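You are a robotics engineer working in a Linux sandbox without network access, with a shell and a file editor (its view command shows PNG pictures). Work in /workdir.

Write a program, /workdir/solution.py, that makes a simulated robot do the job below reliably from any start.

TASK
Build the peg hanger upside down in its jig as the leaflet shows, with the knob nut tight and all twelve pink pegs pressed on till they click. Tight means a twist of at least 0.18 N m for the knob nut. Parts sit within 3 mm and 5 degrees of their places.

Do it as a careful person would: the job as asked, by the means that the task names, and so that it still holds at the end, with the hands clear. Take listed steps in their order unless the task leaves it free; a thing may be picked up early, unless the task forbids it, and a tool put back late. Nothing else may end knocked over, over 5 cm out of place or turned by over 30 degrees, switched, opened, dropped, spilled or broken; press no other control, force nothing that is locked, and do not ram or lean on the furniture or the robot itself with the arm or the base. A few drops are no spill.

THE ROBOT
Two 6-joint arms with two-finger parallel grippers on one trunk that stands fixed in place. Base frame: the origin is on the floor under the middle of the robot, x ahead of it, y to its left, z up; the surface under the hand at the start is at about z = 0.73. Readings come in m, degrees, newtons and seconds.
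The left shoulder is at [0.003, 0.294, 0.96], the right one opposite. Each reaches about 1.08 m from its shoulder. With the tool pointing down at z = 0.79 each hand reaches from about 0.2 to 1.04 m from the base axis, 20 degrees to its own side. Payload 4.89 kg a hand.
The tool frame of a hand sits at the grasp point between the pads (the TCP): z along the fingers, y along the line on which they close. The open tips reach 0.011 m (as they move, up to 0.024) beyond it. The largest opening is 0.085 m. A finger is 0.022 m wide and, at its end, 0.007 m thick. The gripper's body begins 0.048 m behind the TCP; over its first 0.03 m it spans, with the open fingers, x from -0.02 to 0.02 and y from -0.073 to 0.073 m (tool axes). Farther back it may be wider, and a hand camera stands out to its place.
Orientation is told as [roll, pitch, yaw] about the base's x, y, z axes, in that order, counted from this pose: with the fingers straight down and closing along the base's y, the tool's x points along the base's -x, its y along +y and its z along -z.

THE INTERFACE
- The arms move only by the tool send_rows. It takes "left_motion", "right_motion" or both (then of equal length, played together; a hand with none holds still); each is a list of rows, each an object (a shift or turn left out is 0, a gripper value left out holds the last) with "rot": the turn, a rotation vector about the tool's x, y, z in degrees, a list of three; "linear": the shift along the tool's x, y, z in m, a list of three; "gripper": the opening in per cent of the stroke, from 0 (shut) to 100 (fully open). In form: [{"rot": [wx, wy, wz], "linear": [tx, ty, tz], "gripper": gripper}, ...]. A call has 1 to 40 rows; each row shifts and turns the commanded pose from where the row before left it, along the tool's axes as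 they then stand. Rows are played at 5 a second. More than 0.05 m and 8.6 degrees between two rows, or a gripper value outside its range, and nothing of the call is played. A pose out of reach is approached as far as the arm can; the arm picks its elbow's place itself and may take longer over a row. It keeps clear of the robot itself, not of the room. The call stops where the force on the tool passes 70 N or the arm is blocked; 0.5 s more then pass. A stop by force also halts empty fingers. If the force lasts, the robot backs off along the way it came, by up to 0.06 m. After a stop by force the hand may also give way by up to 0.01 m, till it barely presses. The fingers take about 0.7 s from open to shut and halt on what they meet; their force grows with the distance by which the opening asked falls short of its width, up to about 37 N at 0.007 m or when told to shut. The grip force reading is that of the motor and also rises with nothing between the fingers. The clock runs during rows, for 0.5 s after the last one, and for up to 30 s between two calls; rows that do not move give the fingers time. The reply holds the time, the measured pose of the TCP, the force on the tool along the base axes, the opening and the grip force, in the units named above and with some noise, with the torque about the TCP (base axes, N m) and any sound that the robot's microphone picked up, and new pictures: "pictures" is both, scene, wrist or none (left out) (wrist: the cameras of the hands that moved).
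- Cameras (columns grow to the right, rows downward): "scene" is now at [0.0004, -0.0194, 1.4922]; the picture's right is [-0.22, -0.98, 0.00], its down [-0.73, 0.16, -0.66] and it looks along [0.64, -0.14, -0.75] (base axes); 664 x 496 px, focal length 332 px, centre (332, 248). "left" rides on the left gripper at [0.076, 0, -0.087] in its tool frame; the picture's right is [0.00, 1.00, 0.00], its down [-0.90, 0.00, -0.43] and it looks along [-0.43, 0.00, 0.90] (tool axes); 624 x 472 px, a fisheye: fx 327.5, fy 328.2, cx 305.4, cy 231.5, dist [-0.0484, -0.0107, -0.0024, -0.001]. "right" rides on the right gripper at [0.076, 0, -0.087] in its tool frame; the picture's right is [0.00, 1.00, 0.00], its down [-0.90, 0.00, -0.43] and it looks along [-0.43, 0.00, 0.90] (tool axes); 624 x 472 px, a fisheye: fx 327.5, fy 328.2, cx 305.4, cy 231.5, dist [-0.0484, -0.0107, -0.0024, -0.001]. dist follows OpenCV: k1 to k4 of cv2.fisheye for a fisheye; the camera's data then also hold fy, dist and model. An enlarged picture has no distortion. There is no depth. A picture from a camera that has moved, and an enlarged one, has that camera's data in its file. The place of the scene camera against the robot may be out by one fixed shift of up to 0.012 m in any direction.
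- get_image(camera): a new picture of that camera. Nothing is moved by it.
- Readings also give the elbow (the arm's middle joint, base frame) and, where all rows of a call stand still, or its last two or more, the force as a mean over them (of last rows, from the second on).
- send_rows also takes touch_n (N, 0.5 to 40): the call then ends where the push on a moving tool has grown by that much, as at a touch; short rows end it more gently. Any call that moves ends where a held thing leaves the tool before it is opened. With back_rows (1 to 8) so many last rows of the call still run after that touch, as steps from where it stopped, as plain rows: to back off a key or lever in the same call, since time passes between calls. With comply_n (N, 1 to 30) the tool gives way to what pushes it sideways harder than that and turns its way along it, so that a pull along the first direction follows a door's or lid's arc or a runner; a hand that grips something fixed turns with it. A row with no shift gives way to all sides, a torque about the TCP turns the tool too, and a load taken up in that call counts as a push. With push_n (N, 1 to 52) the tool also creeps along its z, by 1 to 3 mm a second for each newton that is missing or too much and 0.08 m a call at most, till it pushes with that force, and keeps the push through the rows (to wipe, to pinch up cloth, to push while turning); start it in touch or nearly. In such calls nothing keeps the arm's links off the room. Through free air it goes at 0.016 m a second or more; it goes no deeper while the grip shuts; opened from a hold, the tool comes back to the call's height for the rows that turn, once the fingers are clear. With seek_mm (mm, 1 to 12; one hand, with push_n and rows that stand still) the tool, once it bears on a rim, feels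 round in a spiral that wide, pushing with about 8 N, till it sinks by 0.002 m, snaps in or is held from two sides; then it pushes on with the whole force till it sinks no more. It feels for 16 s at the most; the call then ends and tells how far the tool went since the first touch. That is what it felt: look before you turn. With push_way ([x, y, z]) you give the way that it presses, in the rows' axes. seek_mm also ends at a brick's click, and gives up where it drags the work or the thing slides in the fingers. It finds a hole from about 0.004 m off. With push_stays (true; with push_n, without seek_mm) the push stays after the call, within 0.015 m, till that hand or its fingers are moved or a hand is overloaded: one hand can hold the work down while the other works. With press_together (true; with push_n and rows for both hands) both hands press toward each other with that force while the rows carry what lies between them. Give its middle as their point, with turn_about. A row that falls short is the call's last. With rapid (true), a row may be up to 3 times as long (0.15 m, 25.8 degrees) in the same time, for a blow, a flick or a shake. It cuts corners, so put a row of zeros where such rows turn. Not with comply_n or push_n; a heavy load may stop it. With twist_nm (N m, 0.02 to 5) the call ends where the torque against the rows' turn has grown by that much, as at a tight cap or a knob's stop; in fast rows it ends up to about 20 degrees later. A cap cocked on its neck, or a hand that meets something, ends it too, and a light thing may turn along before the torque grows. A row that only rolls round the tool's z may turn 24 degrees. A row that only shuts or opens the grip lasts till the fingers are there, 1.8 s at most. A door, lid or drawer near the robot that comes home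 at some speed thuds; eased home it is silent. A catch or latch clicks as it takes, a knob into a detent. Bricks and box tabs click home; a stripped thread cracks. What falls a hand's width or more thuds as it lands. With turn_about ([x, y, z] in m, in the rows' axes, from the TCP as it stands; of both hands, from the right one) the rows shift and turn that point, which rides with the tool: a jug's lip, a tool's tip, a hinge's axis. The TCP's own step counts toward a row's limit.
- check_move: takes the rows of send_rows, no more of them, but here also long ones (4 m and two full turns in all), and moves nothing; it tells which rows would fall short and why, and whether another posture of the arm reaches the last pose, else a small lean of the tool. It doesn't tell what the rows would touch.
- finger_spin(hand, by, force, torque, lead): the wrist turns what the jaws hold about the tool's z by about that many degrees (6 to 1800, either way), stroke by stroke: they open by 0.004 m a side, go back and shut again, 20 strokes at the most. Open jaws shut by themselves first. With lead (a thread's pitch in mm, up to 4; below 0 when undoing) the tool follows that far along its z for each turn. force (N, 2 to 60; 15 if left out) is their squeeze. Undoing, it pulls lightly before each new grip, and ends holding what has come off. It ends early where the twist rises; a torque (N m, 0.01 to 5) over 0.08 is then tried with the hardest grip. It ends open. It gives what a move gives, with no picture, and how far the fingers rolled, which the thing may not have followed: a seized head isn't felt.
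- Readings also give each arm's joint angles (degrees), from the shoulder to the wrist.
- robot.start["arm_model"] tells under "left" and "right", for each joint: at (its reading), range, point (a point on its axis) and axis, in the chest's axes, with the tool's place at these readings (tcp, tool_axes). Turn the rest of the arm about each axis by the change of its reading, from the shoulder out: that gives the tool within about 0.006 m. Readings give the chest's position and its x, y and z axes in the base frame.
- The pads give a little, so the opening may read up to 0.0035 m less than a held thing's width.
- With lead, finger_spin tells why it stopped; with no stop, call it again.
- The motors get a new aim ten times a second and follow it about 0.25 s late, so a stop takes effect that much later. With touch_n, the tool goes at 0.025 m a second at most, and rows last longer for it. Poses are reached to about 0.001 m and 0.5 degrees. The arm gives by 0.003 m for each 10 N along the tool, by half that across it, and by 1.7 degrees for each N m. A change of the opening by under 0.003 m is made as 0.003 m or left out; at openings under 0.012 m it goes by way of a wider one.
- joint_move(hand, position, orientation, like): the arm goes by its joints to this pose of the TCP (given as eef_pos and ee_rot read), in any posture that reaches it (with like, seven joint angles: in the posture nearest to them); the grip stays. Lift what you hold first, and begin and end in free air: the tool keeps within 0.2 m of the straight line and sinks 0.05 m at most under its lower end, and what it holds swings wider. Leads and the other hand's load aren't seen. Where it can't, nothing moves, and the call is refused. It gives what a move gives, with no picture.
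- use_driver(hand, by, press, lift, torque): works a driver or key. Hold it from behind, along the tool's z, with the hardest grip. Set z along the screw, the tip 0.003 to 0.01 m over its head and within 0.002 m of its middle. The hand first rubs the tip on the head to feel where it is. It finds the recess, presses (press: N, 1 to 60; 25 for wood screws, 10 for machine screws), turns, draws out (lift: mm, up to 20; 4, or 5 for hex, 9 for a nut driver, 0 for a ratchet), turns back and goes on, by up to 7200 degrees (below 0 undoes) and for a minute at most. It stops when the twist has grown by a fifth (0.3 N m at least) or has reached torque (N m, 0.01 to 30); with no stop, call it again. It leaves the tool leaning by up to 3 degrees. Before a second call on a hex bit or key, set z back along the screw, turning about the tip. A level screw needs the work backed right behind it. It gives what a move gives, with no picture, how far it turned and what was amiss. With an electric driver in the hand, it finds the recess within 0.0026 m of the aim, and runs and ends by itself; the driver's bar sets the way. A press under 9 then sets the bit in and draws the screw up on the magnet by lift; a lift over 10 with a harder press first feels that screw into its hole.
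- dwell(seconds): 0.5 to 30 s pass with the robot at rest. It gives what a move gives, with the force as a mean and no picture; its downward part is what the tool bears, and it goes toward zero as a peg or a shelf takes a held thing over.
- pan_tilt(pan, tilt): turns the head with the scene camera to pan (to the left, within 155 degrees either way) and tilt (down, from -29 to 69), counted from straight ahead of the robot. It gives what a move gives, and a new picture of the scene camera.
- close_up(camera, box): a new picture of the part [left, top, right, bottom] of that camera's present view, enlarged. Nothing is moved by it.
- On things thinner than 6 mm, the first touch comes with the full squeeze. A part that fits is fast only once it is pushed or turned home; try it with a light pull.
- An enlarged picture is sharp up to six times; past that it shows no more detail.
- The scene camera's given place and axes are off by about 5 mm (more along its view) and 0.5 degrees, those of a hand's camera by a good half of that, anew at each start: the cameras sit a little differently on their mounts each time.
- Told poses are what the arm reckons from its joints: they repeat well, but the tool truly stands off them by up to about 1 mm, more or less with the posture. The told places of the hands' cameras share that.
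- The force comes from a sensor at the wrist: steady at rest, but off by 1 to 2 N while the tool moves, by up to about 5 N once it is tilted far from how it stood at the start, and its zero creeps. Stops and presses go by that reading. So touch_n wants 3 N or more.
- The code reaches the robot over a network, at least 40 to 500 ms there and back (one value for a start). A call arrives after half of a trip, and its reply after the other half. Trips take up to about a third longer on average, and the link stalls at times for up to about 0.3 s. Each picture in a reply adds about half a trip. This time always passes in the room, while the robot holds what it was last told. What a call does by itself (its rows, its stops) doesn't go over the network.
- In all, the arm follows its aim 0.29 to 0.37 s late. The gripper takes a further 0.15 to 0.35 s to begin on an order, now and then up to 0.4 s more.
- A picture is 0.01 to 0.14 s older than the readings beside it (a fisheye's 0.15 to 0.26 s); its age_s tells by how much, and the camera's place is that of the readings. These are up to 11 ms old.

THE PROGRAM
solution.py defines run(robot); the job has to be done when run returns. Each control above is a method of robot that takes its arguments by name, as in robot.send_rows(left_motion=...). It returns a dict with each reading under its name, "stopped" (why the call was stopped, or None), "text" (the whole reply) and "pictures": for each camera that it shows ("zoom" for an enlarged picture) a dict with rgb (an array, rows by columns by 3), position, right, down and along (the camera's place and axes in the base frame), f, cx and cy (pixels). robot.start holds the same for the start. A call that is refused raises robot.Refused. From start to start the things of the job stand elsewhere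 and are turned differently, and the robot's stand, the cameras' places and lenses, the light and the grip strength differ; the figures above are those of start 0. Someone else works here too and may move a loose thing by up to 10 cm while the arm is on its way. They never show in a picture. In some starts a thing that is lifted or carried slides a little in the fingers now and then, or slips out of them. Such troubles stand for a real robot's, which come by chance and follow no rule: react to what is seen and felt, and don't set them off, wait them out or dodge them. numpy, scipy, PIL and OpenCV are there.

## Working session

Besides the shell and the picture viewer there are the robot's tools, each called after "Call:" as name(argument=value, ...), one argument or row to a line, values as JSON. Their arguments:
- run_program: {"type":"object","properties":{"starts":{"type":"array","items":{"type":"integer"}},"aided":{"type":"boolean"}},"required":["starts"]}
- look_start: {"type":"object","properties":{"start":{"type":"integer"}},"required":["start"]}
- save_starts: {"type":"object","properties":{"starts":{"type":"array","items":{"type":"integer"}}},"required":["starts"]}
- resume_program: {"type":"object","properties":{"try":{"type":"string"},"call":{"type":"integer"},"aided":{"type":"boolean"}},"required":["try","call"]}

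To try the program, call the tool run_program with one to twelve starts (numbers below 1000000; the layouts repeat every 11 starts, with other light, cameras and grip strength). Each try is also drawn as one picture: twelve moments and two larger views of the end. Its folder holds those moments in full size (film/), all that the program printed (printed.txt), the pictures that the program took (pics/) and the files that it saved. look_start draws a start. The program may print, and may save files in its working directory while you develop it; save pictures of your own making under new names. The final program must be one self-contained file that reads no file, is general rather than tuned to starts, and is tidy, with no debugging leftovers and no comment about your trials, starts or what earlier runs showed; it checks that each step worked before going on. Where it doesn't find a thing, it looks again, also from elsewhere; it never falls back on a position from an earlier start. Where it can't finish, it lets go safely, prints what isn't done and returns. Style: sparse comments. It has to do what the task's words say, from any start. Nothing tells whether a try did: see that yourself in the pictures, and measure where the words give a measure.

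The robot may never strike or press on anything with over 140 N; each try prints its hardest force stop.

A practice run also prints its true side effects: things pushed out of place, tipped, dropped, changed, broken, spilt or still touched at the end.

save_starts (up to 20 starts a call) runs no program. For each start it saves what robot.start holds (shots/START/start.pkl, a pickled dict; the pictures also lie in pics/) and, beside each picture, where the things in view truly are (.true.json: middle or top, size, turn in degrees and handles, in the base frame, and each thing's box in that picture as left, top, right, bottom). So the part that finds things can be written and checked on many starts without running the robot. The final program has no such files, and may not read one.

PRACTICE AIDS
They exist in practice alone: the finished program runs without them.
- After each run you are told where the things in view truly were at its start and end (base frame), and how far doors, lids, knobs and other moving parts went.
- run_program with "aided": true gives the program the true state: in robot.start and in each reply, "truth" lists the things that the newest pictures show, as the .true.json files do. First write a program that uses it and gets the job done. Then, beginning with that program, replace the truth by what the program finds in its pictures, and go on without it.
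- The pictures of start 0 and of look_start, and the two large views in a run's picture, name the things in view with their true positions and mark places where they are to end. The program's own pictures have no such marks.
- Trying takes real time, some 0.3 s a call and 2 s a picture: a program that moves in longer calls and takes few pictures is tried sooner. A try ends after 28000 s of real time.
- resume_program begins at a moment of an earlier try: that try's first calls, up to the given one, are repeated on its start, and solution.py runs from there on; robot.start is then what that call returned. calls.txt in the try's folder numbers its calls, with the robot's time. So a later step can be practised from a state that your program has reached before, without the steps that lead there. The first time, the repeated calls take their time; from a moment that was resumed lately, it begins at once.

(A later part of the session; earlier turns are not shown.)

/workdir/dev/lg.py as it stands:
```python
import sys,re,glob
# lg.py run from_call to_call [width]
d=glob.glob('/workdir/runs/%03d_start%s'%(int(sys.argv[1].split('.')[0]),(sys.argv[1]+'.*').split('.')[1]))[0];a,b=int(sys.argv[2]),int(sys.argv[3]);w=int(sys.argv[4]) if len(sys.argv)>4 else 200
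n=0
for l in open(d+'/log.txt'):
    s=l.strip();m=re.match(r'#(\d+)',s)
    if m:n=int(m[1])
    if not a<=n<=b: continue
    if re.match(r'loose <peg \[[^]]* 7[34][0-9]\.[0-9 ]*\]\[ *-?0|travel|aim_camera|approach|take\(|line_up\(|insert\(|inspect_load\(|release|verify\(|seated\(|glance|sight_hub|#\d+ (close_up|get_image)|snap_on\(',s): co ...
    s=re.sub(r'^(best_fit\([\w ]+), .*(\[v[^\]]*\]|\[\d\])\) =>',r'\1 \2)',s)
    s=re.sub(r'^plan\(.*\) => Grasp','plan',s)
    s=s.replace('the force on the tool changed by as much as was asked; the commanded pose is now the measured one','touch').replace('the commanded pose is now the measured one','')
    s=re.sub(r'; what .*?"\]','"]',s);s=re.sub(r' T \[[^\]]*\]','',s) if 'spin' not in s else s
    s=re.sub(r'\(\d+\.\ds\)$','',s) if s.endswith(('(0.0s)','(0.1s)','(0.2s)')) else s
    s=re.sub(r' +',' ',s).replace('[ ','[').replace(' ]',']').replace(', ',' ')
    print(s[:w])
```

```bash
cd /workdir; for s in "82 40 50" "83 80 90" "84 67 77" "85 54 64" "87 40 50"; do set -- $s; echo "== $1"; python3 dev/lg.py 47.$1 $2 $3 190; done
```

```text
== 82
#40 l 8 t 92.3 [0.4601 0.0428 0.9649] [10.4 8.8 -87.3] F [-0.3 -0.64 0.13] w 0.0846 0.0
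lying_fits([v37 v39 v41] arm [539.8 130.1 729.8])
best_fit(arm [v37 v39 v41]) [0.8634 [567.7 203.3 731.3][4.2 -0.5 -8.3]] (2.6s)
best_fit(arm [v37 v39 v41]) [0.8693 [567.7 202.9 730.8][0.3 0. -8.3]] (0.5s)
best_fit(arm [v37 v39 v41]) [0.8853 [402.5 166.1 730.5][-1.9 -0.6 -31.1]] (2.6s)
best_fit(arm [v37 v39 v41]) [0.8867 [402.5 166.3 730.2][-0.1 -0.2 -31.1]] (0.5s)
best_fit(arm [v37 v39 v41]) [0.851 [684. 133.6 731.5][-2.8 0.2 -0.8]] (2.7s)
best_fit(arm [v37 v39 v41]) [0.8511 [684. 134. 731.2][-0.1 0.1 -0.7]] (0.5s)
best_fit(arm [v37 v39 v41]) [0.8669 [421.2 81. 731.2][0.5 -0. -5.]] (2.6s)
best_fit(arm [v37 v39 v41]) [0.8763 [421.1 80.9 730.8][0. 0.1 -4.9]] (0.5s)
best_fit(arm [v37 v39 v41]) [0.8649 [657.9 46.9 731.][11.8 0.3 23.8]] (2.5s)
best_fit(arm [v37 v39 v41]) [0.8661 [658.5 45.6 730.5][0.2 -0. 24.1]] (0.5s)
best_fit(arm [v37 v39 v41]) [0.8823 [398.6 6.8 731.4][-1.7 -0.6 14.2]] (2.5s)
best_fit(arm [v37 v39 v41]) [0.8787 [398.3 6.9 730.9][-0. -0.3 14.1]] (0.5s)
best_fit(arm [v37 v39 v41]) [0.8812 [398.5 6.8 731.4][-1.6 -0.6 14.2]] (7.5s)
best_fit(arm [v37 v39 v41]) [0.8787 [398.3 6.9 730.9][-0.1 -0.3 14.1]] (1.5s)
best_fit(arm [v37 v39 v41]) [0.8515 [684. 133.6 731.5][-2.9 0.2 -0.8]] (2.4s)
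best_fit(arm [v37 v39 v41]) [0.8515 [684. 134. 731.2][-0.1 0.1 -0.7]] (0.5s)
lying_fits => [8] (30.6s)
loose <cover [386.6 -359.9 731.7][0.6 -0.5 85.6]>
loose <knob nut [396.3 -450.5 730.4][0.3 0. 100.5]>
loose <arm [402.5 166.3 730.2][-0.1 -0.2 -31.1]>
loose <arm [398.3 6.9 730.9][-0. -0.3 14.1]>
loose <arm [421.1 80.9 730.8][0. 0.1 -4.9]>
loose <arm [567.7 202.9 730.8][0.3 0. -8.3]>
loose <arm [658.5 45.6 730.5][0.2 -0. 24.1]>
loose <arm [684. 134. 731.2][-0.1 0.1 -0.7]>
take_stock()
loose <cover [386.6 -359.9 731.7][0.6 -0.5 85.6]>
loose <knob nut [396.3 -450.5 730.4][0.3 0. 100.5]>
loose <arm [402.5 166.3 730.2][-0.1 -0.2 -31.1]>
loose <arm [398.3 6.9 730.9][-0. -0.3 14.1]>
loose <arm [421.1 80.9 730.8][0. 0.1 -4.9]>
loose <arm [567.7 202.9 730.8][0.3 0. -8.3]>
loose <arm [658.5 45.6 730.5][0.2 -0. 24.1]>
loose <arm [684. 134. 731.2][-0.1 0.1 -0.7]>
fill([6])
fit_part([6])
choose([6])
plan(left <arm [421.1 80.9 730.8][0. 0.1 -4.9]> tool [421.1 80.9 756.5][0. 0. -4.9] lean 0 open 0.034 aside [0. 0. 22.] -> seat [519.9 -224.9 809.8][0. 0. -90.]) (0.6s)
choose => Grasp(left <arm [421.1 80.9 730.8][0. 0.1 -4.9]> tool [421.1 80.9 756.5][0. 0. -4.9] lean 0 open 0.034 aside [0. 0. 22.] -> seat [519.9 -224.9 809.8][0. 0. -90.]) (0.6s)
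#42 l 19 t 127.5 [0.4213 0.0814 0.8183] [0.0 0.2 -4.9] F [-0.08 0.12 -0.29] w 0.0335 0.0
best_fit(arm [v43]) [0.9233 [421.4 80.9 729.7][0.1 0.1 -4.8]] 
plan(left <arm [421.4 80.9 729.7][0.1 0.1 -4.8]> tool [421.4 80.9 755.3][0.1 0. -4.8] lean 0 open 0.034 aside [0. 0. 22.] -> seat [593.5 -182.3 809.8][0. 0. -30.]) 
seize(Grasp(left <arm [421.4 80.9 729.7][0.1 0.1 -4.8]> tool [421.4 80.9 755.3][0.1 0. -4.8] lean 0 open 0.034 aside [0. 0. 22.] -> seat [593.5 -182.3 809.8][0. 0. -30.]))
#44 l 1 t 128.8 [0.4212 0.0812 0.8073] [0.0 0.2 -4.9] F [-0.1 0.2 0.4] w 0.0335 0.1
#45 l 8 {'touch_n': 6} t 132.0 [0.4223 0.0806 0.7591] [0.1 0.2 -4.9] F [0.4 -0.3 1.8] w 0.0335 0.4 STOP ["stopped in row 8 (left hand): the force on the tool changed by as much as was asked;
back_out(Grasp(left <arm [421.4 80.9 729.7][0.1 0.1 -4.8]> tool [421.4 80.9 755.3][0.1 0. -4.8] lean 0 open 0.034 aside [0. 0. 22.] -> seat [593.5 -182.3 809.8][0. 0. -30.]) was not gripped)
#46 l 1 t 132.9 [0.4223 0.0806 0.7592] [0.0 0.2 -4.9] F [0.54 -0.25 1.36] w 0.0335 0.0
#47 l 8 t 135.2 [0.4208 0.081 0.8065] [0.0 0.2 -4.9] F [-0.1 0.2 0.4] w 0.0335 0.0
! back_out Setback('the arm was not gripped')
! seize Setback('the arm was not gripped')
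! fit_part Setback('the arm was not gripped')
PRINT Trying again: the arm was not gripped.
recover([6])
let_go(left)
survey([420.7 81. 729.8])
#48 l 20 t 140.1 [0.5008 0.0219 0.9698] [-9.1 5.0 -91.8] F [0.37 0.59 0.32] w 0.0335 0.2
#50 l 8 t 142.6 [0.3778 0.0968 0.974] [0.8 -0.4 -89.8] F [0.37 0.58 0.14] w 0.0335 0.2
== 83
best_fit(arm [v80]) [0.9197 [593.9 -97.2 809.7][-0.6 0.4 29.9]] 
examine => [593.9 -97.2 809.7][-0.6 0.4 29.9] 
off [0.1 0. 0.1][-0.6 0.4 0.]
fit_part([<arm [520.2 -54.7 809.6][0. 0. 89.9]> <arm [446.6 -97.1 809.6][0. 0. 149.9]> <arm [446.5 -182.1 809.6][0. 0. -150.1]>])
choose([<arm [520.2 -54.7 809.6][0. 0. 89.9]> <arm [446.6 -97.1 809.6][0. 0. 149.9]> <arm [446.5 -182.1 809.6][0. 0. -150.1]>])
plan(left <arm [685.7 150.3 729.5][0. -0.1 -7.3]> tool [685.7 150.3 755.2][0. 0. -7.3] lean 0 open 0.034 aside [0. 0. 22.] -> seat [446.5 -182.1 809.6][0. 0. -150.1]) (0.3s)
choose => Grasp(left <arm [685.7 150.3 729.5][0. -0.1 -7.3]> tool [685.7 150.3 755.2][0. 0. -7.3] lean 0 open 0.034 aside [0. 0. 22.] -> seat [446.5 -182.1 809.6][0. 0. -150.1]) (0.3s)
#81 l 12 t 202.4 [0.6862 0.1481 0.8167] [-0.2 0.0 -7.5] F [-0.58 -0.36 0.13] w 0.034 0.1
best_fit(arm [v82]) [0.9209 [685.9 150.4 729.6][0.1 0. -7.5]] 
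plan(left <arm [685.9 150.4 729.6][0.1 0. -7.5]> tool [685.9 150.4 755.4][0.1 0. -7.5] lean 0 open 0.034 aside [0. 0. 22.] -> seat [446.5 -182.1 809.6][0. 0. -150.1]) 
seize(Grasp(left <arm [685.9 150.4 729.6][0.1 0. -7.5]> tool [685.9 150.4 755.4][0.1 0. -7.5] lean 0 open 0.034 aside [0. 0. 22.] -> seat [446.5 -182.1 809.6][0. 0. -150.1]))
#83 l 1 t 203.9 [0.6868 0.149 0.8074] [-0.3 0.0 -7.5] F [-0.4 -0.3 0.7] w 0.034 0.1
#84 l 7 {'touch_n': 6} t 207.0 [0.686 0.1491 0.756] [-0.2 0.0 -7.5] F [-0.8 -0.4 0.8] w 0.034 0.1
#85 l 1 t 208.6 [0.6859 0.149 0.756] [0.2 0.0 -7.5] F [-0.65 -0.46 0.58] w 0.0 24.0
back_out(Grasp(left <arm [685.9 150.4 729.6][0.1 0. -7.5]> tool [685.9 150.4 755.4][0.1 0. -7.5] lean 0 open 0.034 aside [0. 0. 22.] -> seat [446.5 -182.1 809.6][0. 0. -150.1]) was not gripp
#86 l 1 t 210.1 [0.6859 0.1491 0.756] [0.2 0.0 -7.5] F [-0.55 -0.52 0.52] w 0.034 0.0
#87 l 8 t 212.5 [0.6861 0.1494 0.8078] [0.2 0.0 -7.5] F [-1.0 0.2 0.3] w 0.034 0.0
! back_out Setback('the arm was not gripped')
! seize Setback('the arm was not gripped')
! fit_part Setback('the arm was not gripped')
PRINT Trying again: the arm was not gripped.
recover([6])
let_go(left)
survey([686.2 150.2 729.6])
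#88 l 23 t 218.0 [0.7065 0.0314 0.9665] [-10.6 9.5 -122.5] F [-0.53 0.24 0.31] w 0.034 0.1
#90 l 10 t 221.1 [0.734 0.161 0.9778] [-1.2 -0.6 -90.2] F [-0.41 -0.78 -0.14] w 0.034 0.0
== 84
best_fit(arm [v67]) [0.9043 [520.6 -224.3 809.7][0.5 0.4 -89.8]] 
examine => [520.6 -224.3 809.7][0.5 0.4 -89.8] 
off [-0.7 0.6 0.][0.5 0.4 0.2]
fit_part([4])
choose([4])
plan(left <arm [402.8 142.5 730.4][0. -0. -1.2]> tool [402.8 142.5 756.1][0. 0. -1.2] lean 0 open 0.034 aside [0. 0. 22.] -> seat [446.3 -182.6 809.7][0. 0. -150.]) (0.4s)
choose => Grasp(left <arm [402.8 142.5 730.4][0. -0. -1.2]> tool [402.8 142.5 756.1][0. 0. -1.2] lean 0 open 0.034 aside [0. 0. 22.] -> seat [446.3 -182.6 809.7][0. 0. -150.]) (0.4s)
#68 l 16 t 202.0 [0.4031 0.1432 0.8187] [0.1 0.2 -1.2] F [0.45 0.17 -0.24] w 0.0336 0.0
best_fit(arm [v69]) [0.9324 [403. 142.2 729.6][0.1 0.1 -1.2]] 
plan(left <arm [403. 142.2 729.6][0.1 0.1 -1.2]> tool [403. 142.2 755.2][0.1 0. -1.2] lean 0 open 0.034 aside [0. 0. 22.] -> seat [593.6 -97.5 809.7][0. 0. 30.]) 
seize(Grasp(left <arm [403. 142.2 729.6][0.1 0.1 -1.2]> tool [403. 142.2 755.2][0.1 0. -1.2] lean 0 open 0.034 aside [0. 0. 22.] -> seat [593.6 -97.5 809.7][0. 0. 30.]))
#70 l 1 t 204.4 [0.4028 0.1428 0.8075] [0.1 0.2 -1.2] F [0.2 0.2 -0.6] w 0.0336 0.0
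#71 l 8 {'touch_n': 6} t 207.9 [0.4028 0.1426 0.7556] [0.1 0.2 -1.2] F [-0.4 0.0 0.5] w 0.0336 0.0
#72 l 1 t 210.0 [0.4028 0.1426 0.7557] [0.1 0.2 -1.2] F [-0.34 0.16 0.42] w 0.0 31.4
back_out(Grasp(left <arm [403. 142.2 729.6][0.1 0.1 -1.2]> tool [403. 142.2 755.2][0.1 0. -1.2] lean 0 open 0.034 aside [0. 0. 22.] -> seat [593.6 -97.5 809.7][0. 0. 30.]) was not gripped)
#73 l 1 t 212.0 [0.4028 0.1426 0.7557] [0.1 0.2 -1.2] F [-0.32 0.19 0.42] w 0.034 0.0
#74 l 8 t 214.7 [0.403 0.1426 0.8073] [0.1 0.1 -1.2] F [-0.3 0.2 -1.0] w 0.034 0.1
! back_out Setback('the arm was not gripped')
! seize Setback('the arm was not gripped')
! fit_part Setback('the arm was not gripped')
PRINT Trying again: the arm was not gripped.
recover([6])
let_go(left)
survey([403.1 142.4 729.7])
#75 l 21 t 220.1 [0.4851 0.0824 0.9741] [-9.6 5.2 -92.0] F [-0.25 0.36 0.04] w 0.034 0.1
#77 l 8 t 223.7 [0.3638 0.162 0.9785] [0.4 -0.4 -90.1] F [-0.02 0.5 0.02] w 0.034 0.2
== 85
best_fit(arm [v54]) [0.9299 [593.1 -182.5 809.4][-0.1 0.3 -30.]] 
examine => [593.1 -182.5 809.4][-0.1 0.3 -30.] 
off [-0.2 0.1 -0.4][-0.1 0.3 0.1]
fit_part([5])
choose([5])
plan(left <arm [652.7 63.5 730.6][0.1 0.4 18.4]> tool [652.7 63.5 756.1][0.1 0. 18.4] lean 0 open 0.034 aside [0. 0. 22.] -> seat [519.6 -225.1 809.8][0. 0. -90.1]) (0.4s)
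choose => Grasp(left <arm [652.7 63.5 730.6][0.1 0.4 18.4]> tool [652.7 63.5 756.1][0.1 0. 18.4] lean 0 open 0.034 aside [0. 0. 22.] -> seat [519.6 -225.1 809.8][0. 0. -90.1]) (0.4s)
#55 l 12 t 155.8 [0.6542 0.063 0.8173] [-0.2 -0.2 18.3] F [0.81 -0.09 -0.3] w 0.0339 0.0
best_fit(arm [v56]) [0.9408 [652.8 63.9 730.2][0.1 0.5 18.7]] 
plan(left <arm [652.8 63.9 730.2][0.1 0.5 18.7]> tool [652.9 63.8 755.6][0.1 0. 18.7] lean 0 open 0.034 aside [0. 0. 22.] -> seat [519.6 -225.1 809.8][0. 0. -90.1]) 
seize(Grasp(left <arm [652.8 63.9 730.2][0.1 0.5 18.7]> tool [652.9 63.8 755.6][0.1 0. 18.7] lean 0 open 0.034 aside [0. 0. 22.] -> seat [519.6 -225.1 809.8][0. 0. -90.1]))
#57 l 1 t 157.6 [0.6538 0.0642 0.8075] [-0.2 -0.2 18.3] F [0.5 0.0 0.0] w 0.0339 0.0
#58 l 8 {'touch_n': 6} t 160.8 [0.6535 0.0639 0.7554] [0.0 0.1 18.6] F [0.4 -0.1 -0.2] w 0.0339 0.0
#59 l 1 t 162.6 [0.6534 0.0639 0.7553] [0.0 0.1 18.6] F [0.38 0.03 -0.24] w 0.0 23.6
back_out(Grasp(left <arm [652.8 63.9 730.2][0.1 0.5 18.7]> tool [652.9 63.8 755.6][0.1 0. 18.7] lean 0 open 0.034 aside [0. 0. 22.] -> seat [519.6 -225.1 809.8][0. 0. -90.1]) was not gripped
#60 l 1 t 164.3 [0.6534 0.0639 0.7553] [0.0 0.1 18.6] F [0.42 0.02 -0.24] w 0.0339 0.0
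#61 l 8 t 166.8 [0.6538 0.0637 0.8076] [0.0 0.1 18.6] F [0.4 0.0 -0.7] w 0.0339 0.1
! back_out Setback('the arm was not gripped')
! seize Setback('the arm was not gripped')
! fit_part Setback('the arm was not gripped')
PRINT Trying again: the arm was not gripped.
recover([6])
let_go(left)
survey([653.6 63.7 729.8])
#62 l 23 t 172.4 [0.6995 -0.0645 0.9546] [-7.3 16.0 -92.4] F [1.38 -0.34 -0.24] w 0.0339 0.1
#64 l 8 t 175.4 [0.7055 0.0701 0.9726] [-2.0 -0.8 -90.2] F [0.54 0.04 -0.39] w 0.0339 0.1
== 87
#40 l 8 t 117.9 [0.4631 0.042 0.9714] [10.5 8.8 -87.5] F [0.39 0.69 0.31] w 0.0849 0.0
lying_fits([v37 v39 v41] arm [540.2 129.6 729.1])
best_fit(arm [v37 v39 v41]) [0.8879 [587.4 217.6 728.7][-1. 0. 29.4]] (2.2s)
best_fit(arm [v37 v39 v41]) [0.8875 [587.3 217.7 728.8][-0.2 -0. 29.5]] (0.4s)
best_fit(arm [v37 v39 v41]) [0.8872 [418.6 212.4 729.][1.7 -0.3 -3.4]] (2.2s)
best_fit(arm [v37 v39 v41]) [0.8888 [418.5 212.2 729.][0.1 -0.2 -3.4]] (0.4s)
best_fit(arm [v37 v39 v41]) [0.89 [631.3 129.3 729.6][0.3 0.8 21.9]] (2.4s)
best_fit(arm [v37 v39 v41]) [0.8876 [631.4 129.3 729.5][-0. 0.4 22.]] (0.5s)
best_fit(arm [v37 v39 v41]) [0.886 [400.4 112.6 729.2][-1.4 -0.2 20.4]] (2.3s)
best_fit(arm [v37 v39 v41]) [0.8853 [400.3 112.7 729.2][-0.3 -0.1 20.4]] (0.5s)
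best_fit(arm [v37 v39 v41]) [0.8938 [662.4 37. 729.6][-1.1 0.2 -21.1]] (2.3s)
best_fit(arm [v37 v39 v41]) [0.8922 [662.5 37.1 729.5][-0.1 0.1 -21.1]] (0.5s)
best_fit(arm [v37 v39 v41]) [0.9018 [416.7 34.5 729.4][-0.6 -0. -11.4]] (2.2s)
best_fit(arm [v37 v39 v41]) [0.9009 [416.7 34.6 729.4][0. 0. -11.4]] (0.5s)
lying_fits => [6] (16.5s)
loose <cover [384.3 -388.1 731.4][1. -0.1 82.2]>
loose <knob nut [441. -494.5 729.6][0. -0.2 175.6]>
loose <peg [571.3 -343.2 729.5][-0. 0.1 73.5]>
loose <arm [416.7 34.6 729.4][0. 0. -11.4]>
loose <arm [662.5 37.1 729.5][-0.1 0.1 -21.1]>
loose <arm [418.5 212.2 729.][0.1 -0.2 -3.4]>
loose <arm [631.4 129.3 729.5][-0. 0.4 22.]>
loose <arm [587.3 217.7 728.8][-0.2 -0. 29.5]>
loose <arm [400.3 112.7 729.2][-0.3 -0.1 20.4]>
take_stock()
loose <cover [384.3 -388.1 731.4][1. -0.1 82.2]>
loose <knob nut [441. -494.5 729.6][0. -0.2 175.6]>
loose <peg [571.3 -343.2 729.5][-0. 0.1 73.5]>
loose <arm [416.7 34.6 729.4][0. 0. -11.4]>
loose <arm [662.5 37.1 729.5][-0.1 0.1 -21.1]>
loose <arm [418.5 212.2 729.][0.1 -0.2 -3.4]>
loose <arm [631.4 129.3 729.5][-0. 0.4 22.]>
loose <arm [587.3 217.7 728.8][-0.2 -0. 29.5]>
loose <arm [400.3 112.7 729.2][-0.3 -0.1 20.4]>
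fill([6])
fit_part([6])
choose([6])
plan(left <arm [662.5 37.1 729.5][-0.1 0.1 -21.1]> tool [662.5 37.1 755.2][-0.1 0. -21.1] lean 0 open 0.034 aside [0. 0. 22.] -> seat [519.8 -225.4 809.1][0. 0. -90.1]) (0.4s)
choose => Grasp(left <arm [662.5 37.1 729.5][-0.1 0.1 -21.1]> tool [662.5 37.1 755.2][-0.1 0. -21.1] lean 0 open 0.034 aside [0. 0. 22.] -> seat [519.8 -225.4 809.1][0. 0. -90.1]) (0.4s)
#42 l 17 t 140.5 [0.6623 0.0382 0.8181] [-0.2 -0.1 -20.9] F [0.91 0.0 -0.71] w 0.0345 0.0
best_fit(arm [v43]) [0.9315 [662.8 37. 729.2][-0.1 0.3 -21.]] 
plan(left <arm [662.8 37. 729.2][-0.1 0.3 -21.]> tool [662.8 37.1 754.7][-0.1 0. -21.] lean 0 open 0.034 aside [0. 0. 22.] -> seat [519.8 -225.4 809.1][0. 0. -90.1]) 
seize(Grasp(left <arm [662.8 37. 729.2][-0.1 0.3 -21.]> tool [662.8 37.1 754.7][-0.1 0. -21.] lean 0 open 0.034 aside [0. 0. 22.] -> seat [519.8 -225.4 809.1][0. 0. -90.1]))
#44 l 1 t 142.4 [0.6628 0.038 0.8074] [-0.2 -0.1 -20.9] F [0.2 0.7 0.1] w 0.0345 0.0
#45 l 7 {'touch_n': 6} t 145.6 [0.6633 0.0379 0.7653] [-0.1 -0.1 -20.9] F [0.1 -0.1 -0.9] w 0.0345 0.1 STOP ["stopped in row 7 (left hand): the force on the tool changed by as much as was as
back_out(Grasp(left <arm [662.8 37. 729.2][-0.1 0.3 -21.]> tool [662.8 37.1 754.7][-0.1 0. -21.] lean 0 open 0.034 aside [0. 0. 22.] -> seat [519.8 -225.4 809.1][0. 0. -90.1]) was not grippe
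#46 l 1 t 146.7 [0.6634 0.038 0.7653] [-0.2 -0.1 -20.9] F [0.18 0.06 -0.6] w 0.0345 0.0
#47 l 8 t 149.3 [0.6624 0.0383 0.8078] [-0.2 -0.1 -20.9] F [-0.8 0.4 -1.3] w 0.0345 0.1
! back_out Setback('the arm was not gripped')
! seize Setback('the arm was not gripped')
! fit_part Setback('the arm was not gripped')
PRINT Trying again: the arm was not gripped.
recover([6])
let_go(left)
survey([662.5 37.6 729.1])
#48 l 22 t 154.7 [0.6738 -0.0898 0.9665] [-10.0 11.5 -122.8] F [-0.21 0.5 0.36] w 0.0345 0.0
#50 l 10 t 158.1 [0.7236 0.0401 0.9809] [-3.0 -0.8 -90.6] F [0.49 -0.12 -0.62] w 0.0345 0.1
```

```bash
cd /workdir; for s in "82 50 56" "83 90 96" "84 77 83" "85 64 70" "87 50 56"; do set -- $s; echo "== $1"; python3 dev/lg.py 47.$1 $2 $3 150 | grep -E "^loose <arm" | sort -u; grep -i -E "moved|someone" runs/047_start$1/*.txt | grep -v log.txt | head -3; done; echo; python3 dev/lg.py 47.86 120 140 170
```

```text
== 82
loose <arm [374.7 117.8 731.1][0.2 -0.1 -2.6]>
loose <arm [398.3 6.9 730.9][-0. -0.3 14.1]>
loose <arm [402.5 166.3 730.2][-0.1 -0.2 -31.1]>
loose <arm [567.7 202.9 730.8][0.3 0. -8.3]>
loose <arm [658.5 45.6 730.5][0.2 -0. 24.1]>
loose <arm [684. 134. 731.2][-0.1 0.1 -0.7]>
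== 83
loose <arm [384.7 -9.5 729.5][-0.1 0.2 -3.7]>
loose <arm [425.8 227.5 729.7][-0.3 0.2 10.1]>
loose <arm [708.5 226. 730.2][0.1 0. 5.8]>
== 84
loose <arm [356.6 86.2 730.7][-0.2 0. -6.4]>
loose <arm [396.6 194.4 730.1][0.1 -0.2 -0.6]>
loose <arm [555.1 201.4 729.8][0.2 -0.1 -23.6]>
loose <arm [566.6 68.3 730.1][-0.1 0.3 -12.5]>
== 85
loose <arm [386. 141.3 729.7][-0.1 -0.1 6.6]>
loose <arm [465.9 230.7 729.9][0. -0. -1.9]>
loose <arm [561.5 102.5 730.][-0.6 0.1 20.9]>
loose <arm [598.6 143.7 730.3][-0.2 0.1 12.1]>
loose <arm [631.2 196.8 730.2][-0. -0.2 1.5]>
== 87
loose <arm [400.3 112.7 729.2][-0.3 -0.1 20.4]>
loose <arm [416.7 34.6 729.4][0. 0. -11.4]>
loose <arm [418.5 212.2 729.][0.1 -0.2 -3.4]>
loose <arm [587.3 217.7 728.8][-0.2 -0. 29.5]>
loose <arm [631.4 129.3 729.5][-0. 0.4 22.]>
loose <arm [720.6 39. 729.4][-0.1 0.3 -20.]>

#120 l 2 t 315.8 [0.5206 -0.0509 0.8568] [-0.2 10.2 89.7] F [0.0 0.6 -0.8] w 0.0161 39.2
#121 l 12 {'touch_n': 5} t 319.4 [0.5203 -0.0517 0.837] [-0.1 10.1 89.7] F [0.1 0.0 0.5] w 0.0161 38.4 STOP ["stopped in row 12 (left hand): the force on the tool changed
#122 l 1 t 320.9 [0.5203 -0.0518 0.837] [-0.2 10.1 89.7] F [-0.09 0.0 -0.05] w 0.026 0.1
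#123 l 5 t 322.9 [0.5204 -0.0515 0.8872] [-0.1 10.1 89.7] F [0.12 0.25 -0.3] w 0.026 0.1
examine(left <arm [520.2 -55.5 809.6][0. 0. 89.8]>)
best_fit(arm [v124]) [0.9505 [520.1 -55.8 809.7][0.2 0.9 89.7]] 
examine => [520.1 -55.8 809.7][0.2 0.9 89.7] 
off [-0.2 0.1 0.1][0.2 0.9 -0.1]
audit([6])
#125 l 8 t 326.0 [0.4949 -0.0636 1.0472] [-1.5 3.1 89.6] F [-0.25 0.12 -0.58] w 0.026 0.1
examine(left <arm [593.6 -98.5 809.6][0. 0. 29.7]>)
best_fit(arm [v126]) [0.9231 [593.9 -98.1 809.3][1.3 0.4 29.5]] 
examine => [593.9 -98.1 809.3][1.3 0.4 29.5] 
off [0.3 0. -0.2][1.3 0.4 -0.3]
examine(left <arm [520.1 -55.8 809.6][0. 0. 89.7]>)
best_fit(arm [v127]) [0.9103 [520.5 -55. 808.1][1.4 -0. 89.6]] 
examine => [520.5 -55. 808.1][1.4 -0. 89.6] 
off [0.5 -0.3 -1.5][1.4 -0. -0.2]
examine(left <arm [445.9 -97.3 809.6][0. 0. 149.8]>)
best_fit(arm [v128]) [0.9464 [446.6 -97. 807.9][-0.3 -0.4 149.9]] 
examine => [446.6 -97. 807.9][-0.3 -0.4 149.9] 
off [0.3 -0.7 -1.6][-0.3 -0.4 0.]
examine(left <arm [447.1 -183.2 809.6][0. 0. -150.2]>)
best_fit(arm [v129]) [0.9522 [447.1 -182.5 808.6][0.2 0.1 -150.3]] 
examine => [447.1 -182.5 808.6][0.2 0.1 -150.3] 
off [-0.9 0.2 -0.9][0.2 0.1 -0.2]
examine(left <arm [519.7 -226.8 809.6][0. 0. -90.2]>)
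best_fit(arm [v130]) [0.3501 [519.3 -224.6 809.6][-0.4 -0.3 -90.1]] 
#131 l 9 t 331.6 [0.5839 -0.1806 0.924] [17.9 -0.6 92.8] F [-0.28 0.05 -0.62] w 0.026 0.1
best_fit(arm [v130 v132]) [0.3899 [519.3 -226.7 809.4][-0.3 -0.2 -90.]] 
#133 l 9 t 334.9 [0.4549 -0.18 0.9241] [-18.3 0.3 89.5] F [-0.08 -0.56 -0.22] w 0.0255 0.0
best_fit(arm [v130 v132 v134]) [0.4255 [519.8 -226.8 809.9][2. -0. -90.1]] 
! verify Setback('the arm does not sit in its place')
! audit Setback('the arm does not sit in its place')
PRINT Trying again: the arm does not sit in its place.
recover([6])
let_go(left)
survey([454.9 -180.5 729.6])
park(left)
#135 l 22 t 341.2 [0.4213 0.4007 1.1275] [-0.1 0.2 0.0] F [-0.52 0.3 0.02] w 0.026 0.0
#136 r 22 t 346.5 [0.4356 -0.0367 0.9551] [-2.3 18.4 89.4] F [-0.34 0.59 1.37] w 0.0851 0.1
#138 r 8 t 349.6 [0.3777 -0.157 0.9746] [-6.2 0.4 88.8] F [-0.2 -0.16 0.72] w 0.0851 0.1
#140 r 8 t 352.6 [0.5224 -0.166 0.9758] [5.2 -0.3 91.0] F [0.2 0.22 0.41] w 0.0851 0.1
```

```bash
cd /workdir; cat src/e_bench.py
```

```text
# The bench: what stands where, and how the hands get about on it

FLAT, FREE = (15, 15, 0.6, 0.3, 0.3, 20), (20, 20, 10, 10, 10, 25)
SURE, CERTAIN, SIGHT = 0.55, 0.72, 0.27
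# How a camera goes round a place: its distance to the side, its height, and the angle between its views.
HIGH, CLOSE, LOW = (0.1, 0.33, 110), (0.1, 0.19, 75), (0.2, 0.15, 35)


class Seat(Thing):
    """A part's place on the hanger. Once it is filled, its pose is that of the part as seen."""

    def __init__(self, kind, base, offset):
        super().__init__(kind, base.pose @ offset)
        self.base, self.offset, self.filled = base, offset, False

    @property
    def target(self):
        return self.base.pose @ self.offset

    def accepts(self, pose):
        off, middle = inv(self.target) @ pose, self.shape.centre
        angle = norm(rotvec(off)) if self.shape.period > 60 else tilt(off)
        return norm(apply(off, middle) - middle) < 2.5 * MM and angle < 3.5

    def note(self, pose):
        self.pose = upright((*pose[:2, 3], self.target[2, 3]), bearing(pose[:, 0]))


class Bench:
    def __init__(self, robot):
        self.robot = robot
        self.left, self.right = self.hands = [Hand(robot, 'left'), Hand(robot, 'right')]
        self.jig, self.bounds, self.rack, self.loose, self.seats, self.spots = [], [], [], [], [], []
        self.hub = self.frame = self.leaflet = self.busy = self.last_place = None
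        self.end, self.front, self.border = np.inf, np.inf, 0.41

    def things(self, but=None):
        parts = self.loose + [seat for seat in self.seats if seat.filled]
        return self.jig + self.bounds + self.rack + [part for part in parts if part is not but]

    def lay_out(self, hub):
        self.hub = Thing(HUB, hub)
        self.frame = upright(hub[:3, 3] - JIG_HEIGHT * Z, wrap(bearing(hub[:, 0]) - 30, 60))
        self.jig = [Thing(DISC, hub), Thing(FITTINGS, hub), Thing(LEGS, self.frame),
                    *(Thing(GUIDES, hub @ turn(Z, angle)) for angle in range(0, 360, 60))]
        self.bounds = [Thing(TOP, self.frame), Thing(NEIGHBOUR, self.frame @ shift(0, self.border, 0)),
                       Thing(BACKDROP, self.frame), Thing(WALL, self.frame @ shift(0, -min(self.end, 0.75), 0)),
                       Thing(EASEL, shift(hub[:3, 3]) @ self.leaflet)]

    def screens(self, but=None):
        return [thing for thing in self.things(but)
                if thing.shape is not FITTINGS and thing not in self.bounds + self.rack]

    def from_hub(self, place):
        return (place - self.hub.pose[:3, 3]) * (1, 1, 0)

    def hands_for(self, place):
        return self.hands if self.from_hub(place)[1] > 0 else self.hands[::-1]

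    def parking(self, side):
        return tool_pose((0.42, 0.4 * side, self.frame[2, 3] + 0.4))

    def reaches(self, hand, pose):
        """Whether the arm gets there clear of the parked arm and, from the wrist up, of all things."""
        other = self.right if hand is self.left else self.left
        limbs, parked = hand.limbs(pose), other.limbs(self.parking(other.side))
        return (limbs is not None and norm(limbs[:, None] - parked).min() > 2.2 * LIMB_ROOM
                and not collides(limbs[norm(limbs - pose[:3, 3]) > 0.2], self.things(), LIMB_ROOM))

    def clear(self, hand, poses, points, things, margin):
        return (not any(collides(apply(pose, points), things, margin) for pose in poses)
                and all(self.reaches(hand, pose) for pose in poses))

    def find_way(self, hand, goal, opening=None):
        """The corners of a way up, across at the lowest height that is clear, and down to the goal."""
        points = np.vstack([gripper(hand.width).skin, hand.load.skin if hand.load else gripper(opening or 0).skin])
        start, things = hand.aim, self.things()
        low, high = sorted((start[2, 3], goal[2, 3]))
        heights = np.r_[np.arange(high, high + 0.26, 0.012), np.arange(high, low, -0.03)]
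        places = self.hub.centre, self.hub.centre + 0.2 * hand.side * Y
        detours = [[], *([tool_pose(place, yaw)] for place in places for yaw in (0, 90, -90))]
        for margin, detour, height in product((10 * MM, 2 * MM), detours, heights):
            corners = [raised(pose, max(height - pose[2, 3], 0)) for pose in (start, *detour, goal)]
            legs = hand.route(corners, 0.015)
            if self.clear(hand, legs[::-4] + legs, points, things, margin):
                return [*corners, goal]

    def travel(self, hand, goal, opening=None):
        if self.busy not in (hand, None):
            self.park(self.busy)
        self.busy, way = hand, self.find_way(hand, goal, opening)
        if not way:
            raise Setback(f'the {hand.name} hand has no clear way')
        return hand.move(*way, opening=opening, rest=2)

    def park(self, hand):
        self.busy = hand
        self.travel(hand, self.parking(hand.side))
        self.busy = None

    def aim_camera(self, hand, eye, target, yaw=None):
        """Brings the hand's camera to the eye, or as near as it can, with the target in view."""
        wanted = lean_and_yaw(hand.aim)[1] if yaw is None else yaw
        options = []
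        for pull, extra in product((0, 0.04, 0.08, 0.14), range(-180, 180, 30)):
            place = eye - pull * unit(self.from_hub(eye)) + pull * Z / 2
            lean = swing((tool_pose(place, wanted + extra) @ turn(Y, -10))[:3, 2], target - place)
            lean = unit(lean) * max(norm(lean) - 8, 0)
            pose = tool_pose(place, wanted + extra, lean) @ shift(-hand.mount[:3, 3])
            options.append((norm(lean) + 0.3 * abs(extra) + 600 * pull, pose))
        for _, pose in sorted(options, key=lambda option: option[0]):
            if self.clear(hand, [pose], gripper(hand.width).skin, self.things(), 20 * MM) and self.find_way(hand, pose):
                return self.travel(hand, pose)
        return False

    def circle(self, place, stance):
        """Yields the nearer hand each time that its camera has come to another side of the place."""
        (distance, height, spread), hand = stance, self.hands_for(place)[0]
        for angle in bearing(self.from_hub(place)) + np.array([-spread, 0, spread]):
            eye = place + distance * heading(angle) + height * Z
            if self.aim_camera(hand, eye, place, -90 * hand.side if stance is HIGH else None):
                yield hand

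    def find_jig(self):
        reply, level = self.robot.start, 0.73 + JIG_HEIGHT
        for pan, head_tilt in ((None, None), (0, 55), (-35, 50), (35, 50), (0, 35)):
            if pan is not None:
                reply = self.robot.pan_tilt(pan=pan, tilt=head_tilt)
            wide = View(reply['pictures']['scene'])
            for place in jig_places(wide, level):
                view = close_up(self.robot, 'scene', wide, place[None], 0.12)
                guesses = [upright(place, yaw) for yaw in (0, 15, 30, 45)]
                score, hub = best_fit(HUB, guesses, [view], FLAT, 14 * MM)
                guess = leaflet_place(wide, shift(place - JIG_HEIGHT * Z))
                likeness, leaflet = best_fit(LEAFLET, [guess], [wide], (15, 15, 0.1, 0.01, 0.3, 20), 14 * MM,
                                             [Thing(DISC, hub), self.left.body, self.right.body], pivot=0 * Z)
                if score > SURE and likeness > 0.6 * SURE:
                    self.leaflet = upright(leaflet[:3, 3] - hub[:3, 3], bearing(leaflet[:, 0]))
                    self.lay_out(hub)
                    self.end = min(bench_end(wide, self.frame), bench_end(View(self.right.lens), self.frame))
                    return self.lay_out(hub)
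        raise Stuck('the jig was not found')

    def sight_hub(self, hand, hub, yaws=(0,), margin=15 * MM):
        view = hand.zoom(apply(hub, HUB.corners), margin)
        guesses = [hub @ turn(Z, yaw) for yaw in yaws]
        score, seen = best_fit(HUB, guesses, [view], (25, 25, 12, 1, 1, 20), margin)
        if score < SURE:
            raise Setback('the hub was not recognised')
        return seen

    def calibrate(self, hand):
        """Finds the hub by sight and touch, and with it how the camera sits on the hand."""
        place = self.hub.pose[:3, 3]
        self.travel(hand, tool_pose(place + 0.2 * Z), opening=0)
        seen = self.sight_hub(hand, self.hub.pose, (0, 20, -20), 40 * MM)
        sightings = [(hand.pose, inv(hand.pose @ hand.mount) @ seen)]
        hub = upright(seen[:3, 3], bearing(seen[:, 0]))
        board = tool_pose(apply(hub, 0.095 * heading(-30)))
        hand.move(raised(board, tip_reach(0) + 0.03))
        if hand.move(board, step=0.003, touch_n=5):
            raise Setback('the jig was not felt')
        hub[2, 3] = hand.pose[2, 3] - tip_reach(0)
        hand.move(raised(hand.aim, 0.06), opening=0.085)
        for offset, yaw in (((0.03, 0.06, 0.09), 0), ((0.03, -0.06, 0.09), 0),
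                            (0.08 * Z, 115 * hand.side), (0.08 * Z, -115 * hand.side)):
            hand.move(tool_pose(hub[:3, 3] + offset, yaw), rest=2)
            sightings.append((hand.pose, inv(hand.pose @ hand.mount) @ self.sight_hub(hand, hub)))
        mount, hub, error = solve_mount(hand.mount, hub, sightings)
        if error > 0.6 * MM:
            raise Setback('the views of the hub disagree')
        hand.mount = mount
        return hub

    def level_of(self, view, pixels):
        """Where a patch of pixels lies: on the jig if it covers that, else on the bench."""
        points = view.on_level(pixels, self.hub.pose[2, 3] + 0.008)
        if norm(self.from_hub(points.mean(0))) > JIG_RADIUS:
            points = view.on_level(pixels, self.frame[2, 3] + 0.008)
        return points

    def within_reach(self, place):
        x, y, z = apply(inv(self.frame), place)
        return abs(x) < 0.36 and -self.end < y < WORK_REACH and 0 < z < JIG_HEIGHT + 0.06

    def on_rack(self, pose):
        return tilt(pose) < 5 and pose[2, 3] > self.frame[2, 3] + 5 * MM

    def stock(self, kind):
        return [part for part in self.loose if part.shape is kind]

    def missing(self, kind):
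        return sum(seat.shape is kind and not seat.filled for seat in self.seats) - len(self.stock(kind))

    def witnesses(self, part, views):
        screens = self.screens(part)
        return [view for view in views if view.shows(part.skin, screens).mean() > 0.35
                and norm((view.eye - part.centre)[:2]) < SIGHT + 0.05]

    def coloured_like(self, kind):
        return [thing for thing in self.things() + [self.hub] if thing.shape.colour == kind.colour]

    def is_new(self, part, views):
        """Whether two views show the part, and one of them apart from the known things of its colour."""
        witnesses, shares = self.witnesses(part, views), []
        for view in witnesses:
            columns, rows = view.project(part.skin[view.shows(part.skin, self.screens())]).round().astype(int).T
            shares.append(silhouettes(view, self.coloured_like(part.shape))[rows, columns].mean())
        return len(witnesses) > 1 and min(shares) < 0.65

    def admit(self, kind, fits, least, views):
        for score, pose in sorted(fits, key=lambda pair: -pair[0]):
            part = Thing(kind, pose)
            core = (part.skin + 2 * part.centre) / 3
            if (score > least and self.missing(kind) > 0 and self.within_reach(part.centre)
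                    and not collides(core, self.screens() + self.bounds[-1:], 0) and self.is_new(part, views)):
                self.loose.append(part)
                self.make_room(part)

    def make_room(self, part):
        """The neighbouring workplace begins no nearer than a finger's room beyond the part."""
        self.border = max(self.border, apply(inv(self.frame), part.skin)[:, 1].max() + 0.022)
        self.bounds[1].pose = self.frame @ shift(0, self.border, 0)

    def standing_fits(self, views, spot):
        span = np.arange(-0.22, 0.22, 2 * MM)
        feet = standing_pegs(views, grid(span, span, 0) + (*spot[:2], self.frame[2, 3]), self.jig[:1])
        return [best_fit(PEG, [upright(foot + 6 * MM * Z, yaw) for yaw in (90, 45, 0, -45)], views,
                         (5, 5, 6, 0.03, 0.03, 20), 5 * MM, self.screens()) for foot in feet]

    def lying_fits(self, views, kind, spot):
        found = []
        for view in views:
            for pixels in blobs(view, kind.colour, self.coloured_like(kind)):
                points = self.level_of(view, pixels)
                place = points.mean(0) - 0.008 * Z
                spread, axes = np.linalg.eigh(np.cov(points[:, :2].T))
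                fresh = all(score < 0.8 or norm(apply(pose, kind.centre) - points.mean(0)) > 0.01
                            for score, pose in found)
                if (fresh and self.within_reach(points.mean(0)) and norm((place - spot)[:2]) < SIGHT
                        and 0.22 < np.sqrt(spread[1]) / kind.radius < 0.8):
                    along = np.append(axes[:, 1], 0)
                    unseen = kind.radius - np.ptp(points @ along) / 2
                    guesses = [pose for slide in ((0, unseen, -unseen) if unseen > 8 * MM else (0,))
                               for pose in ways_to_lie(kind, place + slide * along, bearing(along))]
                    found.append(self.likeliest(kind, guesses, views, 14 * MM))
        return found

    def likeliest(self, kind, guesses, views, reach, but=None):
        """The best of the guesses. In doubt, a part rests on the bench or on the jig, and stands upright."""
        def judge(shape, pose, *seen):
            gaps = apply(pose, shape.corners)[:, 2].min() - self.frame[2, 3] - np.array([0, JIG_HEIGHT])
            return agreement(shape, pose, *seen) - np.interp(abs(gaps).min(), (MM, 4 * MM), (0, 0.08))

        screens = self.screens(but)
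        score, pose = best_fit(kind, guesses, views, FREE, reach, screens, judge)
        standing = [guess for guess in guesses if tilt(guess) < 1]
        level = best_fit(kind, standing, views, FLAT, reach, screens, judge) if standing else (0, pose)
        return level if level[0] > score - 0.04 else (score, pose)

    def survey(self, spot, stance=HIGH):
        """Looks at a stretch of the bench and brings the list of loose parts up to date."""
        views = [hand.look() for hand in self.circle(spot, stance)]
        for part in list(self.loose):
            near = self.witnesses(part, views)
            if near and max(agreement(part.shape, part.pose, [view], self.screens(part)) for view in near) < 0.8 * SURE:
                self.loose.remove(part)
        standing = self.standing_fits(views, spot) if self.missing(PEG) > 0 else []
        self.admit(PEG, [(score, pose) for score, pose in standing if self.on_rack(pose)], CERTAIN, views)
        for kind in (ARM, COVER, NUT, PEG):
            if self.missing(kind) > 0:
                self.admit(kind, self.lying_fits(views, kind, spot) + standing * (kind is PEG), SURE, views)

    def search(self, kind):
        """Looks all round the jig, from above and then from low down, till one more part of that kind turns up."""
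        count = len(self.stock(kind))
        for (stance, distance), angle in product(((HIGH, 0.25), (LOW, 0.13), (CLOSE, 0.28)),
                                                 (45, 90, 140, 180, -140, -90, -45)):
            self.survey(apply(self.frame, distance * heading(angle) * (0.75, 1, 0)), stance)
            if len(self.stock(kind)) > count:
                return self.stock(kind)
        raise Stuck(f'no {kind.name} was found')

    def take_stock(self):
        """Notes the rack under the standing pegs, and the other parts' places as room to put things down."""
        feet = np.array([peg.pose[:3, 3] for peg in self.stock(PEG) if self.on_rack(peg.pose)])
        if len(feet) > 2:
            feet[:, 2] = np.median(feet[:, 2])
            board = [foot / MM + corner for foot in apply(inv(self.frame), feet)
                     for corner in product((-20, 20), (-20, 20), (-20, 0))]
            self.rack = [Thing(Shape(Solid(board)), self.frame), *(Thing(STUD, shift(foot)) for foot in feet)]
        self.spots = [np.array([*part.centre[:2], self.frame[2, 3]]) for part in self.loose if part.shape is not PEG]
        self.front = min(thing.skin[:, 0].min() for thing in self.loose + self.jig)
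```

```bash
cd /workdir; python3 dev/lg.py 47.86 141 185 170 | grep -v "^#" | head -70; ls runs/047_start86/pics | sed -n 20,50p
```

```text
lying_fits([v137 v139 v141] arm [454.9 -180.5 729.6])
best_fit(arm [v137 v139 v141]) [0.8412 [520.7 -277.8 821.4][-166.3 -0.7 89.7]] (2.3s)
best_fit(arm [v137 v139 v141]) [0.86 [519.3 -277.4 809.6][0.2 0.3 -90.3]] (0.4s)
best_fit(arm [v137 v139 v141]) [0.8417 [520.7 -277.8 821.4][-166.3 -0.7 89.7]] (7.2s)
best_fit(arm [v137 v139 v141]) [0.861 [519.3 -277.4 809.6][0.2 0.3 -90.3]] (1.5s)
lying_fits => [[0.86 [519.3 -277.4 809.6][0.2 0.3 -90.3]] [0.861 [519.3 -277.4 809.6][0.2 0.3 -90.3]]] (11.3s)
loose <cover [413.7 -319.2 730.6][-0.8 0.1 -162.6]>
loose <knob nut [430.9 -425.5 729.7][0.2 -0. 111.8]>
loose <arm [519.3 -277.4 809.6][0.2 0.3 -90.3]>
fit_part([<arm [519.7 -226.8 809.6][0. 0. -90.2]>])
choose([<arm [519.7 -226.8 809.6][0. 0. -90.2]>])
study(<arm [519.3 -277.4 809.6][0.2 0.3 -90.3]>)
best_fit(arm [v143 v145 v147]) [0.8809 [519.2 -276.9 810.][-1.1 -0.2 -90.3]] (2.4s)
best_fit(arm [v143 v145 v147]) [0.8792 [519.3 -276.9 810.][-0.2 -0.1 -90.3]] (0.7s)
study => 0.8792 (3.3s)
plan(right <arm [519.3 -276.9 810.][-0.2 -0.1 -90.3]> tool [519.4 -276.9 835.7][-0.2 0. -90.3] lean 0 open 0.034 aside [0. 0. 22.] -> seat [519.7 -225.5 809.6][0. 0. -90.
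choose => Grasp(right <arm [519.3 -276.9 810.][-0.2 -0.1 -90.3]> tool [519.4 -276.9 835.7][-0.2 0. -90.3] lean 0 open 0.034 aside [0. 0. 22.] -> seat [519.7 -225.5 809.6]
best_fit(arm [v149]) [0.909 [519.3 -277. 809.3][-0.2 0.2 -90.4]] 
plan(right <arm [519.3 -277. 809.3][-0.2 0.2 -90.4]> tool [519.4 -277. 834.9][-0.2 -0. -90.4] lean 0 open 0.034 aside [0. 0. 22.] -> seat [519.7 -225.5 809.6][0. 0. -90.2
seize(Grasp(right <arm [519.3 -277. 809.3][-0.2 0.2 -90.4]> tool [519.4 -277. 834.9][-0.2 -0. -90.4] lean 0 open 0.034 aside [0. 0. 22.] -> seat [519.7 -225.5 809.6][0. 0
best_fit(arm [v155]) [0.8933 [519.4 -226. 835.4][-0.3 -0.6 -90.4]] (0.4s)
load <arm [-0.5 0. 26.3][179.9 0.7 -179.8]> moved [0.3 0. -1.1][-0.1 -0.8 -0.2]
line_up => [519.7 -225.3 835.8][179.9 -0.7 90.] (0.5s)
examine(right <arm [519.7 -226.8 809.6][0. 0. -90.2]>)
best_fit(arm [v160]) [0.9169 [519.7 -224.8 809.3][0.7 0.4 -89.7]] 
examine => [519.7 -224.8 809.3][0.7 0.4 -89.7] 
off [-0.7 -0. -0.2][0.7 0.4 0.4]
audit([6])
examine(right <arm [593.9 -98.1 809.6][0. 0. 29.5]>)
best_fit(arm [v162]) [0.9153 [593.8 -98.6 808.2][1.6 0.4 29.4]] 
examine => [593.8 -98.6 808.2][1.6 0.4 29.4] 
off [-0.1 -0.4 -1.4][1.6 0.4 -0.4]
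examine(right <arm [520.5 -55. 809.6][0. 0. 89.6]>)
best_fit(arm [v163]) [0.9498 [520.1 -55.1 808.6][0.8 -2.2 89.7]] 
examine => [520.1 -55.1 808.6][0.8 -2.2 89.7] 
off [0.4 0.1 -1.][0.8 -2.2 -0.2]
examine(right <arm [446.6 -97. 809.6][0. 0. 149.9]>)
best_fit(arm [v164]) [0.9542 [446.6 -97.3 809.2][-1.4 -0. 149.7]] 
examine => [446.6 -97.3 809.2][-1.4 -0. 149.7] 
off [0.2 -0.5 -0.4][-1.4 -0. -0.1]
examine(right <arm [447.1 -182.5 809.6][0. 0. -150.3]>)
best_fit(arm [v165]) [0.9387 [446. -182.9 808.6][0.7 0. -149.9]] 
examine => [446. -182.9 808.6][0.7 0. -149.9] 
off [0.2 0. -0.9][0.7 0. 0.3]
examine(right <arm [519.7 -224.8 809.6][0. 0. -89.7]>)
best_fit(arm [v166]) [0.9278 [519.5 -225.4 808.1][2.5 -0.4 -89.8]] 
examine => [519.5 -225.4 808.1][2.5 -0.4 -89.8] 
off [-0.1 -0.2 -1.5][2.5 -0.4 0.4]
examine(right <arm [593.5 -183.3 809.6][0. 0. -30.3]>)
best_fit(arm [v167]) [0.9159 [593.8 -184. 807.3][1. -0.5 -30.3]] 
examine => [593.8 -184. 807.3][1. -0.5 -30.3] 
off [0.6 -0.5 -2.3][1. -0.5 -0.2]
fill([<cover [520. -140.5 821.6][0. 0. 29.8]>])
fit_part([<cover [520. -140.5 821.6][0. 0. 29.8]>])
choose([<cover [520. -140.5 821.6][0. 0. 29.8]>])
plan(right <cover [413.7 -319.2 730.6][-0.8 0.1 -162.6]> tool [413.8 -319.4 759.2][-0.2 0. -87.6] lean 0 open 0.049 aside [0. 0. 22.] -> seat [520. -140.5 821.6][0. 0. -1
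choose => Grasp(right <cover [413.7 -319.2 730.6][-0.8 0.1 -162.6]> tool [413.8 -319.4 759.2][-0.2 0. -87.6] lean 0 open 0.049 aside [0. 0. 22.] -> seat [520. -140.5 821.
best_fit(cover [v169]) [0.9483 [412.2 -318.8 730.3][-0. -0.2 -162.8]] 
plan(right <cover [412.2 -318.8 730.3][-0. -0.2 -162.8]> tool [412.2 -318.8 759.3][0. 0. 17.2] lean 0 open 0.049 aside [0. 0. 22.] -> seat [520. -140.5 821.6][0. 0. 119.8
best_fit(cover [v171]) [0.9537 [412.3 -319.1 730.][0.2 0.2 -162.6]] 
plan(right <cover [412.3 -319.1 730.][0.2 0.2 -162.6]> tool [412.3 -319.1 759.][-0.2 0. 17.4] lean 0 open 0.049 aside [0. 0. 22.] -> seat [520. -140.5 821.6][0. 0. -150.2
seize(Grasp(right <cover [412.3 -319.1 730.][0.2 0.2 -162.6]> tool [412.3 -319.1 759.][-0.2 0. 17.4] lean 0 open 0.049 aside [0. 0. 22.] -> seat [520. -140.5 821.6][0. 0.
best_fit(cover [v177]) [0.8507 [519.8 -140.2 866.2][-0. 0.4 -150.4]] (0.7s)
load <cover [0.4 0.1 29.4][179.9 -0.5 0.]> moved [0.1 -0.1 -0.2][-0.1 0.2 -0.]
line_up => [520.6 -140.3 851.][-179.9 -0.5 -150.2] (0.7s)
examine(right <cover [520. -140.5 821.6][0. 0. 29.8]>)
best_fit(cover [v183]) [0.8535 [518.6 -140.7 822.1][-0.3 -0.3 29.1]] 
examine => [518.6 -140.7 822.1][-0.3 -0.3 29.1] 
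off [-1.3 0.5 0.5][-0.3 -0.3 -0.7]
audit([<cover [518.6 -140.7 821.6][0. 0. 29.1]>])
021_right.png
024_right.json
024_right.png
026_right.json
026_right.png
031_zoom.json
031_zoom.png
037_zoom.json
037_zoom.png
040_zoom.json
040_zoom.png
042_zoom.json
042_zoom.png
046_zoom.json
046_zoom.png
048_left.json
048_left.png
051_left.json
051_left.png
053_left.json
053_left.png
056_zoom.json
056_zoom.png
063_zoom.json
063_zoom.png
069_zoom.json
069_zoom.png
072_zoom.json
072_zoom.png
079_zoom.json
079_zoom.png
```

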